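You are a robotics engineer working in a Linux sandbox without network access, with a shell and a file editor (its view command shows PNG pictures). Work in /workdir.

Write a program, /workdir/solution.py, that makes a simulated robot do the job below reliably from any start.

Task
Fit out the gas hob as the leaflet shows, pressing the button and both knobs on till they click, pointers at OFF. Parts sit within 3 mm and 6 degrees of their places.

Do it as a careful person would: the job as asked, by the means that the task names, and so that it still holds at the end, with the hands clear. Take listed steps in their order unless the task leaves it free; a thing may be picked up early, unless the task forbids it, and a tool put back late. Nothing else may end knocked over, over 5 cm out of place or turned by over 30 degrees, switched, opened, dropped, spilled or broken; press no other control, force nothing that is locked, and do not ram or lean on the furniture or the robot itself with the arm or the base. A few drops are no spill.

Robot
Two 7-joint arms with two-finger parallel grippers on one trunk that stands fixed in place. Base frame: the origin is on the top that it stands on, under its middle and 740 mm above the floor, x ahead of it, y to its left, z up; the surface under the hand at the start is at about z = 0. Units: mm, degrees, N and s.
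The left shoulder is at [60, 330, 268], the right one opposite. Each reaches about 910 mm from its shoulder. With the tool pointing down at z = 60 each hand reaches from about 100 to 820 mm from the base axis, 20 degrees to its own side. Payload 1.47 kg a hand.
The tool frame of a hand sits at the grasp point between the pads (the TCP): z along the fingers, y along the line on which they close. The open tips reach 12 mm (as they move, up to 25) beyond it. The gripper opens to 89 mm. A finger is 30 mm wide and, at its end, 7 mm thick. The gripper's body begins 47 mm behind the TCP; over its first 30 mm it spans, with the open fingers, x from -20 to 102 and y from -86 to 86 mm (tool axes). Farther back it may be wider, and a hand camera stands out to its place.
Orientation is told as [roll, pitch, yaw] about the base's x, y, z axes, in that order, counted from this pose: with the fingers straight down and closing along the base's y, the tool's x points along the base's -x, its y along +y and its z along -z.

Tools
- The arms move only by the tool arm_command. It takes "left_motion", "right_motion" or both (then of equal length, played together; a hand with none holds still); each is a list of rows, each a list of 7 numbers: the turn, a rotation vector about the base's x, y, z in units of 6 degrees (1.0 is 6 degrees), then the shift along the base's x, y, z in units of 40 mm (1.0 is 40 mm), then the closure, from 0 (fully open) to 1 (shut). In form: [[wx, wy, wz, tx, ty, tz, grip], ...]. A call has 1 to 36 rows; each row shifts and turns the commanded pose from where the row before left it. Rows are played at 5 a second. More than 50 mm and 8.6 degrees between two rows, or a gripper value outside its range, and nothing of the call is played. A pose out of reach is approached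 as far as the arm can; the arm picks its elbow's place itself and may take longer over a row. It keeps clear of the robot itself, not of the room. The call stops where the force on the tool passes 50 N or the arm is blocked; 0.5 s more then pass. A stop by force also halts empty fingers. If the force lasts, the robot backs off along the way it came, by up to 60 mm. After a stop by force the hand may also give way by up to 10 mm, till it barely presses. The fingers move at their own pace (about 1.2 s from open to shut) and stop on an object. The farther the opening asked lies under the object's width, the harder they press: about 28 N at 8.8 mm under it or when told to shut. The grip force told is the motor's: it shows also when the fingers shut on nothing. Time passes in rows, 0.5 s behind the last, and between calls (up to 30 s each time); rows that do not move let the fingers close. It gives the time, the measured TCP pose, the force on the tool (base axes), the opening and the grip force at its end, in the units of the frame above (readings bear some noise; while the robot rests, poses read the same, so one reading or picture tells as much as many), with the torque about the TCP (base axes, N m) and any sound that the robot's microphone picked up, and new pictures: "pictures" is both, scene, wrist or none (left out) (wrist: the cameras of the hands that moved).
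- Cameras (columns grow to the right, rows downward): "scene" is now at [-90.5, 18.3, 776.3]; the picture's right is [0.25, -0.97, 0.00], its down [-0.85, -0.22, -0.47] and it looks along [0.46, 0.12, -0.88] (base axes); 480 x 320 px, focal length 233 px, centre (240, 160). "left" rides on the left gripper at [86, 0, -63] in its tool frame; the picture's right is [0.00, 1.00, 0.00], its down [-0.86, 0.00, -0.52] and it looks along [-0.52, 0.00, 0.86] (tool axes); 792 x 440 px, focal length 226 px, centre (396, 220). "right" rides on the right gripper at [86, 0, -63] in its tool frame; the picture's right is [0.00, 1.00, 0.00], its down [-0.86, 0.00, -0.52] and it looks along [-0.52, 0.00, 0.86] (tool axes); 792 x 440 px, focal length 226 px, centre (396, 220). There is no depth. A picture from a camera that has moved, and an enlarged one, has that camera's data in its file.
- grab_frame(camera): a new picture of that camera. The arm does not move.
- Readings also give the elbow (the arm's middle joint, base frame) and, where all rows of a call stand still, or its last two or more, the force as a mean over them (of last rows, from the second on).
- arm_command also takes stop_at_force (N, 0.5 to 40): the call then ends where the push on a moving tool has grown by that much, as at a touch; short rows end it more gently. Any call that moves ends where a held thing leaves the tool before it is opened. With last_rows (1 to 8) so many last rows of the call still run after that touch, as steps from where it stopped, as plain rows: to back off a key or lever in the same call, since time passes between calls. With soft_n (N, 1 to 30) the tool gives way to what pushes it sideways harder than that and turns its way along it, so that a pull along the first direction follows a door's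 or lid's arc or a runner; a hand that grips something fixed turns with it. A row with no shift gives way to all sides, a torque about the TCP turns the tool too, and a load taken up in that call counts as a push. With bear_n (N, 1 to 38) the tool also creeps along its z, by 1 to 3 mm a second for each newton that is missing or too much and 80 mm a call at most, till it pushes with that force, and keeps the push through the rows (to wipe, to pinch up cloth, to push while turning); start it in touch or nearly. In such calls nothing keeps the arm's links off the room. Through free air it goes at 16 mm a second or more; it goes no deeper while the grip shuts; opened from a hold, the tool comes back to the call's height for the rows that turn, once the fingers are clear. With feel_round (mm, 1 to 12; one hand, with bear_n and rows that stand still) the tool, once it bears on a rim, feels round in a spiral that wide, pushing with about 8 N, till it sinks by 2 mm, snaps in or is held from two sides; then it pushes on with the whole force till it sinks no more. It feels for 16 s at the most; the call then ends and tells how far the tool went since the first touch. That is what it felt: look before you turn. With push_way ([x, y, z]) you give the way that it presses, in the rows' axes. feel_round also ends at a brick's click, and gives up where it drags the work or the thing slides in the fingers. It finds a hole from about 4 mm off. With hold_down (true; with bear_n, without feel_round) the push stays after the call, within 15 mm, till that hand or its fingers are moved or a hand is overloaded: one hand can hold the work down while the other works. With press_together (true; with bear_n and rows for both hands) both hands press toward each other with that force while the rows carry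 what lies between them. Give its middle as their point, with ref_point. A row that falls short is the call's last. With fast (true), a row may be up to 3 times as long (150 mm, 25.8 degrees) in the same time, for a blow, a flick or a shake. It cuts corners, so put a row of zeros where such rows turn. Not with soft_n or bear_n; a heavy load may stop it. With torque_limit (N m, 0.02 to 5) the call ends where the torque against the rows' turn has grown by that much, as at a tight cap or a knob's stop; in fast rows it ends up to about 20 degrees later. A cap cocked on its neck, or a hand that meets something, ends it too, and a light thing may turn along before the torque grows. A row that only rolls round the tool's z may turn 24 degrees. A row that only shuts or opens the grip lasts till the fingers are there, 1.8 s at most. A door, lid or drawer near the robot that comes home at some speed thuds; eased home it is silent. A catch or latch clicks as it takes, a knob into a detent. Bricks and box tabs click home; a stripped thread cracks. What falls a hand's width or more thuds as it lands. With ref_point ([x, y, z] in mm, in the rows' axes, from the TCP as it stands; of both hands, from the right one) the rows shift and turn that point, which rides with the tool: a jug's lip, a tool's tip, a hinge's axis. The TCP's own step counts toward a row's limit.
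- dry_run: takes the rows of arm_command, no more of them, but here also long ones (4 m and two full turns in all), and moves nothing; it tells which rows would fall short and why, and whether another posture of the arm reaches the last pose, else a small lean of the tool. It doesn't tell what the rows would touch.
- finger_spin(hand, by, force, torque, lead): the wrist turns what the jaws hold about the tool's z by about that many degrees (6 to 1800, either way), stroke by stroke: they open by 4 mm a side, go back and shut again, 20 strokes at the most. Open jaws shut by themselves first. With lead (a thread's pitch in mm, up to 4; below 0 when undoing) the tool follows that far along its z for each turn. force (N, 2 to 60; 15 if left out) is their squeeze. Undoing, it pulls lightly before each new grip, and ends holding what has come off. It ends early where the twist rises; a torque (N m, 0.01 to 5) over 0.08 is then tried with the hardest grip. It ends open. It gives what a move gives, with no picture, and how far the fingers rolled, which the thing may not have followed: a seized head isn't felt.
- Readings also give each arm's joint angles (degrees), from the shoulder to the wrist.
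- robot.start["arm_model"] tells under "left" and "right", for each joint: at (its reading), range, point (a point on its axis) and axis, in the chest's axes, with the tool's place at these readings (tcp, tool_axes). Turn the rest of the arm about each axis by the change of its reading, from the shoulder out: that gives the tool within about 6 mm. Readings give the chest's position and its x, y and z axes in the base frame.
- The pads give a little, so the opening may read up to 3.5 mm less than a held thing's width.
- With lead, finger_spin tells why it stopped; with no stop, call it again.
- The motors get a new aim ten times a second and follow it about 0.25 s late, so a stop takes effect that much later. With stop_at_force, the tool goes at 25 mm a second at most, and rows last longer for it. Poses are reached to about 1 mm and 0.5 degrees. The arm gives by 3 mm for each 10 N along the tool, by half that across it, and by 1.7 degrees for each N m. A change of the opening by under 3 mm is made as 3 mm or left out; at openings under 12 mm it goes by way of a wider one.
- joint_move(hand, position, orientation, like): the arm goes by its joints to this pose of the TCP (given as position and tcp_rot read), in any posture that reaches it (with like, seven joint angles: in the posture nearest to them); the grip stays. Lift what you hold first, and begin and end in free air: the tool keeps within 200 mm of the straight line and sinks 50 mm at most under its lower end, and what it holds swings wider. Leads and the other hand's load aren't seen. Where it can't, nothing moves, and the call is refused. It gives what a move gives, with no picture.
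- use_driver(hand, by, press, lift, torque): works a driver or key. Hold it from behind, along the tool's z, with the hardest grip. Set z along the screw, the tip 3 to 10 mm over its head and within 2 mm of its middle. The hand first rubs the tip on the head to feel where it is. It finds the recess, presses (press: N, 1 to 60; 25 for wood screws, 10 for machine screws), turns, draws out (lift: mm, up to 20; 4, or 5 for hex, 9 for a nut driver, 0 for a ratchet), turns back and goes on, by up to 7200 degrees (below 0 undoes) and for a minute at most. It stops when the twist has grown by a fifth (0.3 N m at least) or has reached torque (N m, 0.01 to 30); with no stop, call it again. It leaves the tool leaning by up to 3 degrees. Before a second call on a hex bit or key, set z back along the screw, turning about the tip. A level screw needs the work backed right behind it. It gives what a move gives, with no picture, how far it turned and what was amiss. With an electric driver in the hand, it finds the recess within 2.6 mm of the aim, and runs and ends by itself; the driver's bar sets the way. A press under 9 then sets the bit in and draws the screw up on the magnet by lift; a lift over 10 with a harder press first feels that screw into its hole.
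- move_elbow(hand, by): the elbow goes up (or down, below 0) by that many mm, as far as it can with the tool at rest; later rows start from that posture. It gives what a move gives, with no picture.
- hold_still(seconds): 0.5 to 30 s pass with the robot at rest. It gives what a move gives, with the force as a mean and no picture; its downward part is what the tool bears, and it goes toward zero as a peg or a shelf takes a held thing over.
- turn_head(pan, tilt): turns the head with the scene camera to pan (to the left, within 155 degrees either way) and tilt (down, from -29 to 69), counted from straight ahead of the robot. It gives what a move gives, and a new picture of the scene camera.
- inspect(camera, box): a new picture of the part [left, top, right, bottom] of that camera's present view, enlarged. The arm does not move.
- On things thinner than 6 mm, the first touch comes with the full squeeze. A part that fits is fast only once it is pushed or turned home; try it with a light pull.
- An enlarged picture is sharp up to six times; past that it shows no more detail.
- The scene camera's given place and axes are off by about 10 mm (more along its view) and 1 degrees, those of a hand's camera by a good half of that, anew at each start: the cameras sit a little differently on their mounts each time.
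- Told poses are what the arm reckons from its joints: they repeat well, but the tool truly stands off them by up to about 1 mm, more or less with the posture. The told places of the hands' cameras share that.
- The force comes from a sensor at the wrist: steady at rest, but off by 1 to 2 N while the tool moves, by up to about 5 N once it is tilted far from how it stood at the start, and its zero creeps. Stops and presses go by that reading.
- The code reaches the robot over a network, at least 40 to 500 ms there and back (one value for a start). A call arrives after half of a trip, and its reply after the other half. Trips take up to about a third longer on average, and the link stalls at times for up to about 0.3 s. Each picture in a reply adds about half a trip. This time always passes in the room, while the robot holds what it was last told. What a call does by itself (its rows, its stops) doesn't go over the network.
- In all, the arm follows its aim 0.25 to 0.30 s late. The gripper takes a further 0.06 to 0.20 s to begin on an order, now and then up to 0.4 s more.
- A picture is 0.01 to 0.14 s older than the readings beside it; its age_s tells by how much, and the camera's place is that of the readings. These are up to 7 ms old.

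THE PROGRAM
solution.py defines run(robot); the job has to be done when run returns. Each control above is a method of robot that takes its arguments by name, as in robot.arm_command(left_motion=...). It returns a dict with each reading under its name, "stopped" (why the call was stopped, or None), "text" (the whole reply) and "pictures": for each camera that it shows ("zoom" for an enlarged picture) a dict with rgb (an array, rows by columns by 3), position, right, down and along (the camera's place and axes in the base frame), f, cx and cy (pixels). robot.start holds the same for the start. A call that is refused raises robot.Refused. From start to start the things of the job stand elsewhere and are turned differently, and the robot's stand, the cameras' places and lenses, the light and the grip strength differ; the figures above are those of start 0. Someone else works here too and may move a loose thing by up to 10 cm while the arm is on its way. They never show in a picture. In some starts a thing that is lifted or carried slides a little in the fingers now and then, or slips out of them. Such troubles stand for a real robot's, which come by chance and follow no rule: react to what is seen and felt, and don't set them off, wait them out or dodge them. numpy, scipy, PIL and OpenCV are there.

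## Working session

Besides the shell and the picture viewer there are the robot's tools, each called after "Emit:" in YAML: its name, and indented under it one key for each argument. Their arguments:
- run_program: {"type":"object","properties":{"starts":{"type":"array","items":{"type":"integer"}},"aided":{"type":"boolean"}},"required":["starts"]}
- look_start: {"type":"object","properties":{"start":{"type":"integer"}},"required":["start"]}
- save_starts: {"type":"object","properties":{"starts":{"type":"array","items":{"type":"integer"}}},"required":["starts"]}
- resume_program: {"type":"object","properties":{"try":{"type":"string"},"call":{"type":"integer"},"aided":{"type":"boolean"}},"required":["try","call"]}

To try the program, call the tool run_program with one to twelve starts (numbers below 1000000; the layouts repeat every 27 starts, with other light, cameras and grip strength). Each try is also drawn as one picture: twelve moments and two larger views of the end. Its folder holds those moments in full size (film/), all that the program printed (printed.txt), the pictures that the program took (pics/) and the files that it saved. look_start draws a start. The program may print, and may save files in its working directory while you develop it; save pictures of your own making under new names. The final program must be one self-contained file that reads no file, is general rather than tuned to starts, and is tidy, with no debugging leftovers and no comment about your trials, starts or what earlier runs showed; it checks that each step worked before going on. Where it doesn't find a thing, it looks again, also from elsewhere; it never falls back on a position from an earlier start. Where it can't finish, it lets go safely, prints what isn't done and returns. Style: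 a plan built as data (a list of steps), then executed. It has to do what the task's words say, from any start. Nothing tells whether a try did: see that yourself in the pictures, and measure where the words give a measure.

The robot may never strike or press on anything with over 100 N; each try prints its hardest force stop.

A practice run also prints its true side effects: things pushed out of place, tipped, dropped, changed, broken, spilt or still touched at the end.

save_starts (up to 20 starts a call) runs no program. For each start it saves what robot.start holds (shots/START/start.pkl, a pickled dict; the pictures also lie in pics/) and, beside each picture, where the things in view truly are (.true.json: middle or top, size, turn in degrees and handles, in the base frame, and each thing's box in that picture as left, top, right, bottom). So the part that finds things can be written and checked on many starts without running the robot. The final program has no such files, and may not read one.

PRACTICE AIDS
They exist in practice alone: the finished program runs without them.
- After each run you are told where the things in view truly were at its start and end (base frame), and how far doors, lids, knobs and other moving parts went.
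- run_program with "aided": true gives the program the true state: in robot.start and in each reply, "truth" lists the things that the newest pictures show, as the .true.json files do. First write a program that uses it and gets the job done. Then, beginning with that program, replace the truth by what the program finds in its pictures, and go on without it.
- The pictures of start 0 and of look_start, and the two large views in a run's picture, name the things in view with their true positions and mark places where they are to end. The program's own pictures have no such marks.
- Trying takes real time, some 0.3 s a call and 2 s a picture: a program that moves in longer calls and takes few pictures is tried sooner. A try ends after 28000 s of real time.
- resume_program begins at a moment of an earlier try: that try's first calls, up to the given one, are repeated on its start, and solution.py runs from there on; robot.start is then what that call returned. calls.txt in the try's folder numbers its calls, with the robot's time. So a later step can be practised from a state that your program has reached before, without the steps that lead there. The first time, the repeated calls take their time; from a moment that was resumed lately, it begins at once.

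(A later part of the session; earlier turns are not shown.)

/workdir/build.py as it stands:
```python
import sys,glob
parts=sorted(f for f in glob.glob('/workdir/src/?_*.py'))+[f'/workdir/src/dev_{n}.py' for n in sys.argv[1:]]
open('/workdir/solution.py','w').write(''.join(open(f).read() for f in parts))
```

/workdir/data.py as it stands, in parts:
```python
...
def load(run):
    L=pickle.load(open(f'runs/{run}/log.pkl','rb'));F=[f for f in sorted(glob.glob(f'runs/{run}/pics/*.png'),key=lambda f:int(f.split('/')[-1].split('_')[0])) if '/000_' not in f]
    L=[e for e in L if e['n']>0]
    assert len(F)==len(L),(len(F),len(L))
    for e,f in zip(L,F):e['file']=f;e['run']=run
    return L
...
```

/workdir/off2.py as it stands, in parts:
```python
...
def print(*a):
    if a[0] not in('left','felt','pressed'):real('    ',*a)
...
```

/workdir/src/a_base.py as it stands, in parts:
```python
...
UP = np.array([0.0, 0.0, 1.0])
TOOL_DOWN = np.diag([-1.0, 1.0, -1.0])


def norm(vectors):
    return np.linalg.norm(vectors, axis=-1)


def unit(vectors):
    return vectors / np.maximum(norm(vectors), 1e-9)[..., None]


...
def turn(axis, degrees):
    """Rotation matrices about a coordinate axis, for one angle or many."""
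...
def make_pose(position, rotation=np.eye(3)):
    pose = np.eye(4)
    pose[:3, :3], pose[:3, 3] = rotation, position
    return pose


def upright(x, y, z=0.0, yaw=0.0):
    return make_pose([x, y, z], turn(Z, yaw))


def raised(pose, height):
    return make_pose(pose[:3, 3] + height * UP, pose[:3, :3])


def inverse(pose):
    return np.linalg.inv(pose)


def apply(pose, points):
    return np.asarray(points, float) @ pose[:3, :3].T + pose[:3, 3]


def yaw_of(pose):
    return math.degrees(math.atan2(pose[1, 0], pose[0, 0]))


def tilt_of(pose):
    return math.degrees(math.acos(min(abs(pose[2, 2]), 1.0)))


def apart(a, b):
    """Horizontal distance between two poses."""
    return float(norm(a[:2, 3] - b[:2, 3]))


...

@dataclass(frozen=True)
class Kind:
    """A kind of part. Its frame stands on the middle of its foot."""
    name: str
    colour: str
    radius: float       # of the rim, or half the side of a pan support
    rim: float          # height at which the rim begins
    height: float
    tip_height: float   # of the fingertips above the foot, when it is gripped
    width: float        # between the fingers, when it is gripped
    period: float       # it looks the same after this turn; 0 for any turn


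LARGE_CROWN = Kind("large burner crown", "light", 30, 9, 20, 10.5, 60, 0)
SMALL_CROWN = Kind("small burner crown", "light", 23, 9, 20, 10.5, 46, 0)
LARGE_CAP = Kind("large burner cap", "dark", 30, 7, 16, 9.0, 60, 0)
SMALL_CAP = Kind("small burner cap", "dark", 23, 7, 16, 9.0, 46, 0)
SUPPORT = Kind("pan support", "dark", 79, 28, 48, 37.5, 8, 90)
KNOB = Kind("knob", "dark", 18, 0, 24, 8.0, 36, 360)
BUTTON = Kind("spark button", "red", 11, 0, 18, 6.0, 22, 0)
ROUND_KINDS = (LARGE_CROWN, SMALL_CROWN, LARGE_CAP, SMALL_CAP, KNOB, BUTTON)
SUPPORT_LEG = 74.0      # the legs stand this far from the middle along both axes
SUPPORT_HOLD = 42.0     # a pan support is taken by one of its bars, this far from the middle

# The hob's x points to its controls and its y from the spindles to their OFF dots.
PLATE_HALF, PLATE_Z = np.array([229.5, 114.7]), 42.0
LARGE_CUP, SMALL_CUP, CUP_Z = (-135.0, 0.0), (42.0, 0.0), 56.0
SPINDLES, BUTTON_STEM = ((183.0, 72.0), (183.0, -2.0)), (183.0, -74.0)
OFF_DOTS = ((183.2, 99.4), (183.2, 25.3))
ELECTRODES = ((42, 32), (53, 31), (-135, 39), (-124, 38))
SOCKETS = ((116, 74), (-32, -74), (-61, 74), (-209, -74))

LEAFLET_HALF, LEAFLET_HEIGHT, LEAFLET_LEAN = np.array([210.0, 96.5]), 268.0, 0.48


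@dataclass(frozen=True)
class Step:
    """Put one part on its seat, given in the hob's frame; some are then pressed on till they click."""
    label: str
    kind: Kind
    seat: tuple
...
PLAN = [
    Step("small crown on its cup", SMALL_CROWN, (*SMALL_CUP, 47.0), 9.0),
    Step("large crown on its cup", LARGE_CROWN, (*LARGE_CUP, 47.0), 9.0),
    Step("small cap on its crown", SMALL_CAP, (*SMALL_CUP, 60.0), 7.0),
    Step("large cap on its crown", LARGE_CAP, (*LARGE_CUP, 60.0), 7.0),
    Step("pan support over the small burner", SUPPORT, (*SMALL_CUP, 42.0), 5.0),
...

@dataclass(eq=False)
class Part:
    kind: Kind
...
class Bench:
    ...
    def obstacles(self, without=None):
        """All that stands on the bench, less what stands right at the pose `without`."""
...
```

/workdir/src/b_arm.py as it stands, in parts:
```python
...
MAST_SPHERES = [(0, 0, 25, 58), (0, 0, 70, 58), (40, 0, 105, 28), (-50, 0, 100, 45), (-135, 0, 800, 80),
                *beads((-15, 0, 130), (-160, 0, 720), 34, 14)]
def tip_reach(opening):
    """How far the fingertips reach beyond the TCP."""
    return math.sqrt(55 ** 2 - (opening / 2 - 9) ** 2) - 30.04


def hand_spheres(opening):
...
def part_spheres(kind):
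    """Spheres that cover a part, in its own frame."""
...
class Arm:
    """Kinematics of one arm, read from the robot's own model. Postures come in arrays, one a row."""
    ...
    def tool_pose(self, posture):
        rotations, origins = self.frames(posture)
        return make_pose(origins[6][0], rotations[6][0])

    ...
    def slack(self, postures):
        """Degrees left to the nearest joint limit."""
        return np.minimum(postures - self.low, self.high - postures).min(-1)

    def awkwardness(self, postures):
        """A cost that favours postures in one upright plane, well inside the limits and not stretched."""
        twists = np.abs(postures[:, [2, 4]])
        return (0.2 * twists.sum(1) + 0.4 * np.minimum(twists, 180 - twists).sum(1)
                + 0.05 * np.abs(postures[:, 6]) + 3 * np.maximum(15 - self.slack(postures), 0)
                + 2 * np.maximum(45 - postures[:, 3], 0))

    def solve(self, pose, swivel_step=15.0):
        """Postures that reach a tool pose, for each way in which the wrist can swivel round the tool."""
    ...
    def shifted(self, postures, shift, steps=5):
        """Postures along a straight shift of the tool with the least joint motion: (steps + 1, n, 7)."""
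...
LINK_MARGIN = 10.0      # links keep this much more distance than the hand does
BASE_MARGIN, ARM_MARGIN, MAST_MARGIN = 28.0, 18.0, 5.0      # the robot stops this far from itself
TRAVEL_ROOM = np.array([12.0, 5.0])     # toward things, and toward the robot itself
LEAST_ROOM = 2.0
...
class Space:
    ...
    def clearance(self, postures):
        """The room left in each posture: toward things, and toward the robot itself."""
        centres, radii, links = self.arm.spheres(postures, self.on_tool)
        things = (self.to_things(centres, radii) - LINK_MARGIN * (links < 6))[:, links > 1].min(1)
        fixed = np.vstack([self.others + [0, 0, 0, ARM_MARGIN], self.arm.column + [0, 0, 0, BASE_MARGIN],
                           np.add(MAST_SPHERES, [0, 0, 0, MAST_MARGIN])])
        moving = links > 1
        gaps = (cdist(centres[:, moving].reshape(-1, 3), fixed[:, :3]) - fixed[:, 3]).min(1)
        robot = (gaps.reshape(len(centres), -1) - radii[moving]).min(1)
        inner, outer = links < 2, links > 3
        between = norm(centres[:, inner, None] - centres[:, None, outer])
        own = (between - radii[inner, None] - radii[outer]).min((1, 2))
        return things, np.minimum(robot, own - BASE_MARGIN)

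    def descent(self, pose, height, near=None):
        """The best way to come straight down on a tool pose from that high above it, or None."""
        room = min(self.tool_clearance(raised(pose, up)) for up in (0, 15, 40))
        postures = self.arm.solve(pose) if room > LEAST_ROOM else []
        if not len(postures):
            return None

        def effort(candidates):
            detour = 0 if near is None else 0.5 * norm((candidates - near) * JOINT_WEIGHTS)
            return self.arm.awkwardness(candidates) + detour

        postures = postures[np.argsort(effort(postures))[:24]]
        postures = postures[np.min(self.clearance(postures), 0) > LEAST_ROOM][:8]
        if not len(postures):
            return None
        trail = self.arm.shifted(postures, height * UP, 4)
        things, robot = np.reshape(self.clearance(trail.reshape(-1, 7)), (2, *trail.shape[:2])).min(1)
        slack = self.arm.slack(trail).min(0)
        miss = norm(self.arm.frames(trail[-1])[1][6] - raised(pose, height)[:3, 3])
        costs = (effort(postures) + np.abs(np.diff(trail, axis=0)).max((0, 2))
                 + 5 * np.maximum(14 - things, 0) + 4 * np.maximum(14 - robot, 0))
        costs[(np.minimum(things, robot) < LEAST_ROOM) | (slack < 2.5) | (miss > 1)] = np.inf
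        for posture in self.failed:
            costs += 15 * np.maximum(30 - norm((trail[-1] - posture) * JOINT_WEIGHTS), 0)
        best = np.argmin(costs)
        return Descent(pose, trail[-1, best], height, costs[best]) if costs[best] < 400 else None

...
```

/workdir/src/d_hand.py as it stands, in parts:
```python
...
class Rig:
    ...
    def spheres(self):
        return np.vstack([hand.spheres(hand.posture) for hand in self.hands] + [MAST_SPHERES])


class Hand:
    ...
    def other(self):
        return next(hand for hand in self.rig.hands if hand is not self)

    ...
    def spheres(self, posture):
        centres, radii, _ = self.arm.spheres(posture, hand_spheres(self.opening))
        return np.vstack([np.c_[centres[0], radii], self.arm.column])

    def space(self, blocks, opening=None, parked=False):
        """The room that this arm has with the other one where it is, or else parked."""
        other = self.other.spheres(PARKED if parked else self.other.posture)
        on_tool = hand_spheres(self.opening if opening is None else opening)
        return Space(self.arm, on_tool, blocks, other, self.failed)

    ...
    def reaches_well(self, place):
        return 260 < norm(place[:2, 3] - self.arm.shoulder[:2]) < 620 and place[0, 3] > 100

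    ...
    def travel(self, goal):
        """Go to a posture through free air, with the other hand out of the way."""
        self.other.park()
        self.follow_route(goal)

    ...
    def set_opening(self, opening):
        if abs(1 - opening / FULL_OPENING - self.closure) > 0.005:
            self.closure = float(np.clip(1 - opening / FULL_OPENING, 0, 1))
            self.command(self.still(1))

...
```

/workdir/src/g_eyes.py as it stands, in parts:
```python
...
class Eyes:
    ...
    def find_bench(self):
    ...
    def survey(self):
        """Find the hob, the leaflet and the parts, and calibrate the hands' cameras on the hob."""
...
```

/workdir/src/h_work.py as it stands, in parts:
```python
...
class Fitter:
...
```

```bash
cd /workdir && cat dryan.py; ls runs | tr '\n' ' ' | cut -c1-900; f=$(ls runs/*/dry.pkl | head -1); python3 -c "
import pickle;d=pickle.load(open('$f','rb'));print(d[0][-1][:900])"
```

```text
import pickle,re,collections,glob
exec(''.join(open(f).read() for f in sorted(glob.glob('src/?_*.py'))))
st=pickle.load(open('shots/0/start.pkl','rb'));A={h:Arm(st,h) for h in('left','right')}
import os
if not os.path.exists('v/bound.pkl'):
  D=sum([pickle.load(open(f'runs/018_start{n}/dry.pkl','rb')) for n in(0,3)],[]);B=[]
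  for h,kind,q,qo,w,rows,txt in D:
    m=re.search(r'\(row (\d+): ([^;]*); short by ([\d.]+) mm',txt)
    n=int(m[1]) if m else 36;short=float(m[3]) if m else 0;why=m[2] if m else 'ok'
    rows=np.array(rows)[:,3:6]*40;a=A[h]
    if n<=6: d=rows[:n].sum(0);q=a.shifted(q,d-unit(d)*short,10)[-1,0]
    else:
        q=a.shifted(q,rows[:6].sum(0),10)[-1,0];d=rows[6:n].sum(0);q=a.shifted(q,d-unit(d)*short,20)[-1,0]
    B.append((h,kind,q,qo,w,why,short))
  pickle.dump(B,open('v/bound.pkl','wb'))
B=pickle.load(open('v/bound.pkl','rb'))
def gaps(h,q,qo,w):
    a=A[h];o=A['left' if h=='right' else 'right'];c,r,l=a.spheres(q,hand_spheres(w));c=c[0];co,ro,lo=o.spheres(qo,hand_spheres(w))
    G={}
    for name,S in(('col',a.column),('own0',np.c_[c,r][l==0]),('own1',np.c_[c,r][l==1]),('mast',np.array(MAST_SPHERES)),('ocol',o.column),('oarm',np.c_[co[0],ro])):
        g=cdist(c,S[:,:3])-r[:,None]-S[:,3];g[l<(4 if name.startswith('own') else 2)]=999;i,j=np.unravel_index(g.argmin(),g.shape);G[name]=(g[i,j],l[i],i-(l<l[i]).sum(),j)
    return G
if __name__=='__main__':
  C=collections.defaultdict(list)
  for h,kind,q,qo,w,why,short in B:
    G=gaps(h,q,qo,w);k=min(G,key=lambda k:G[k][0])
    C[(why[:5]+why[-5:],k,int(G[k][1]))].append((G[k][0],int(G[k][2]),int(G[k][3]),A[h].slack(q)))
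  for k in sorted(C):
    v=np.array(C[k]);print(k,len(v),np.percentile(v[:,0],[0,10,50,90,100]).round(),collections.Counter(map(tuple,v[:,1:3].astype(int).tolist())).most_common(5))
003_start0 004_start0 005_start0 007_start0 008_start0 009_start0 010_start0 011_start0 012_start0 013_start0 014_start0 015_start4 016_start0 017_start0 017_start11 017_start6 017_start7 018_start0 018_start3 019_start6 020_start10804 020_start13505 020_start16206 020_start18907 020_start21608 020_start24309 020_start2701 020_start5402 020_start8103 021_start0 021_start3 021_start4 021_start7 022_start1 022_start10 022_start11 022_start12 022_start13 022_start14 022_start15 022_start2 022_start5 022_start6 022_start8 022_start9 
left hand would fall short: row 28, 29, 30, 31, 32, 33, 34, 35, 36 (row 28: the arm would meet the robot's body; short by 7.0 mm and 0.0 degrees; no clear posture reaches the last pose from here)
```

```bash
cd /workdir && cat > src/dev_dry.py <<'EOF'


def run(robot):
    import pickle, sys
    sys.stdout = open('out.txt', 'w', buffering=1)
    f = Fitter(robot); b = f.bench; rig = f.rig
    f.eyes.find_bench(); f.eyes.survey()
    rnd = np.random.default_rng(int(robot.start['left_position'][0] * 10)); data = []
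    for hand in rig.hands:
        for target in ('own', 'other', 'mast'):
            c = {'own': hand.arm.shoulder, 'other': hand.other.arm.shoulder, 'mast': np.zeros(3)}[target] * [1, 1, 0]
            for pitch in (0, -15, -33, 24, 42, 57):
              for rep in range(2 if target != 'mast' else 1):
                for _ in range(60):
                    az = rnd.uniform(-130, 130); out = turn(Z, az) @ [1, 0, 0]
                    R = turn(Z, az + (0 if pitch > 0 or (pitch == 0 and rep) else 180)) @ turn(Y, pitch) @ TOOL_DOWN
                    pose = make_pose(c + out * 190 + 130 * UP, R)
                    Q = hand.arm.solve(pose)
                    if len(Q): Q = Q[np.min(hand.space(b.obstacles(), parked=True).clearance(Q), 0) > 16]
                    if len(Q):
                        sp = hand.space([], parked=True)
                        low = hand.arm.shifted(hand.arm.shifted(Q, -100 * UP)[-1], -out * 60)[-1]
                        ok = (hand.arm.slack(low) > 4); Q, low = Q[ok], low[ok]
                    if len(Q):
                        Q = Q[[np.argmax(np.minimum(sp.clearance(low)[1], 30) - .1 * hand.arm.awkwardness(Q))]]; break
                else: print('none', hand.side, target, pitch); continue
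                try: hand.travel(Q[0])
                except Setback as e: print(e); continue
                for w in (38, 70):
                    hand.set_opening(w); p = hand.pose[:3, 3]
                    for z0 in (4, 45):
                        z = z0 + tip_reach(w) * math.cos(math.radians(pitch)) + 15 * abs(math.sin(math.radians(pitch)))
                        rows = [[0, 0, 0, 0, 0, (z - p[2]) / 40 / 6, hand.closure]] * 6 + [[0, 0, 0, *(-out * 160 / 40 / 30), hand.closure]] * 30
                        r = robot.dry_run(**{hand.side + '_motion': rows})
                        data.append((hand.side, (target, pitch, az, z0), hand.posture, hand.other.posture, hand.opening, rows, r['text']))
    pickle.dump(data, open('dry.pkl', 'wb'))
EOF
python3 build.py dry
```

```text
(no output)
```

Emit:
run_program:
  starts: [6,0]
  aided: true

```text
start 6: the program ran to its end; ended at 729 s after 601 calls; force stops 0; side effects: none; picture: runs/023_start6/film.png
truly, at the start (base frame, mm): gas hob middle [523.0, 310.0, 33.0], turned -141.0 degrees; large burner crown middle [335.0, 415.0, 10.0], turned -88.0 degrees; large burner cap middle [722.0, 611.0, 8.0], turned 86.0 degrees; pan support middle [934.0, 402.0, 24.0], turned 137.0 degrees; small burner crown middle [124.0, 127.0, 10.0], turned 108.0 degrees; small burner cap middle [249.0, 324.0, 8.0], turned -118.0 degrees; pan support middle [250.0, -69.0, 24.0], turned -60.0 degrees; hob knob middle [733.0, 274.0, 12.0], turned 137.0 degrees; hob knob middle [266.0, 191.0, 12.0], turned 77.0 degrees; spark button middle [149.0, 356.0, 9.0], turned -70.0 degrees; gas hob leaflet middle [747.0, 76.0, 133.0], turned -139.0 degrees
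truly, at the end (base frame, mm): gas hob middle [523.0, 310.0, 33.0], turned -141.0 degrees; large burner crown middle [335.0, 415.0, 10.0], turned -88.0 degrees; large burner cap middle [722.0, 611.0, 8.0], turned 86.0 degrees; pan support middle [934.0, 402.0, 24.0], turned 137.0 degrees; small burner crown middle [124.0, 127.0, 10.0], turned 108.0 degrees; small burner cap middle [249.0, 324.0, 8.0], turned -118.0 degrees; pan support middle [250.0, -69.0, 24.0], turned -60.0 degrees; hob knob middle [733.0, 274.0, 12.0], turned 137.0 degrees; hob knob middle [266.0, 191.0, 12.0], turned 77.0 degrees; spark button middle [149.0, 356.0, 9.0], turned -70.0 degrees

start 0: the program ran to its end; ended at 636 s after 552 calls; force stops 0; side effects: none; picture: runs/023_start0/film.png
truly, at the start (base frame, mm): gas hob middle [306.0, 206.0, 33.0], turned -89.0 degrees; large burner crown middle [173.0, 491.0, 10.0], turned -77.0 degrees; large burner cap middle [315.0, 646.0, 8.0], turned 74.0 degrees; pan support middle [492.0, 572.0, 24.0], turned 42.0 degrees; small burner crown middle [127.0, -104.0, 10.0], turned 141.0 degrees; small burner cap middle [113.0, -200.0, 8.0], turned -56.0 degrees; pan support middle [399.0, -222.0, 24.0], turned 4.0 degrees; hob knob middle [393.0, -72.0, 12.0], turned 6.0 degrees; spark button middle [234.0, -216.0, 9.0], turned 167.0 degrees; gas hob leaflet middle [661.0, 216.0, 133.0], turned -90.0 degrees
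truly, at the end (base frame, mm): gas hob middle [306.0, 206.0, 33.0], turned -89.0 degrees; pan support middle [492.0, 572.0, 24.0], turned 42.0 degrees; small burner crown middle [127.0, -104.0, 10.0], turned 141.0 degrees; small burner cap middle [113.0, -200.0, 8.0], turned -56.0 degrees; pan support middle [473.0, -171.0, 24.0], turned 0.0 degrees; hob knob middle [393.0, -72.0, 12.0], turned 6.0 degrees; spark button middle [234.0, -216.0, 9.0], turned 167.0 degrees
```

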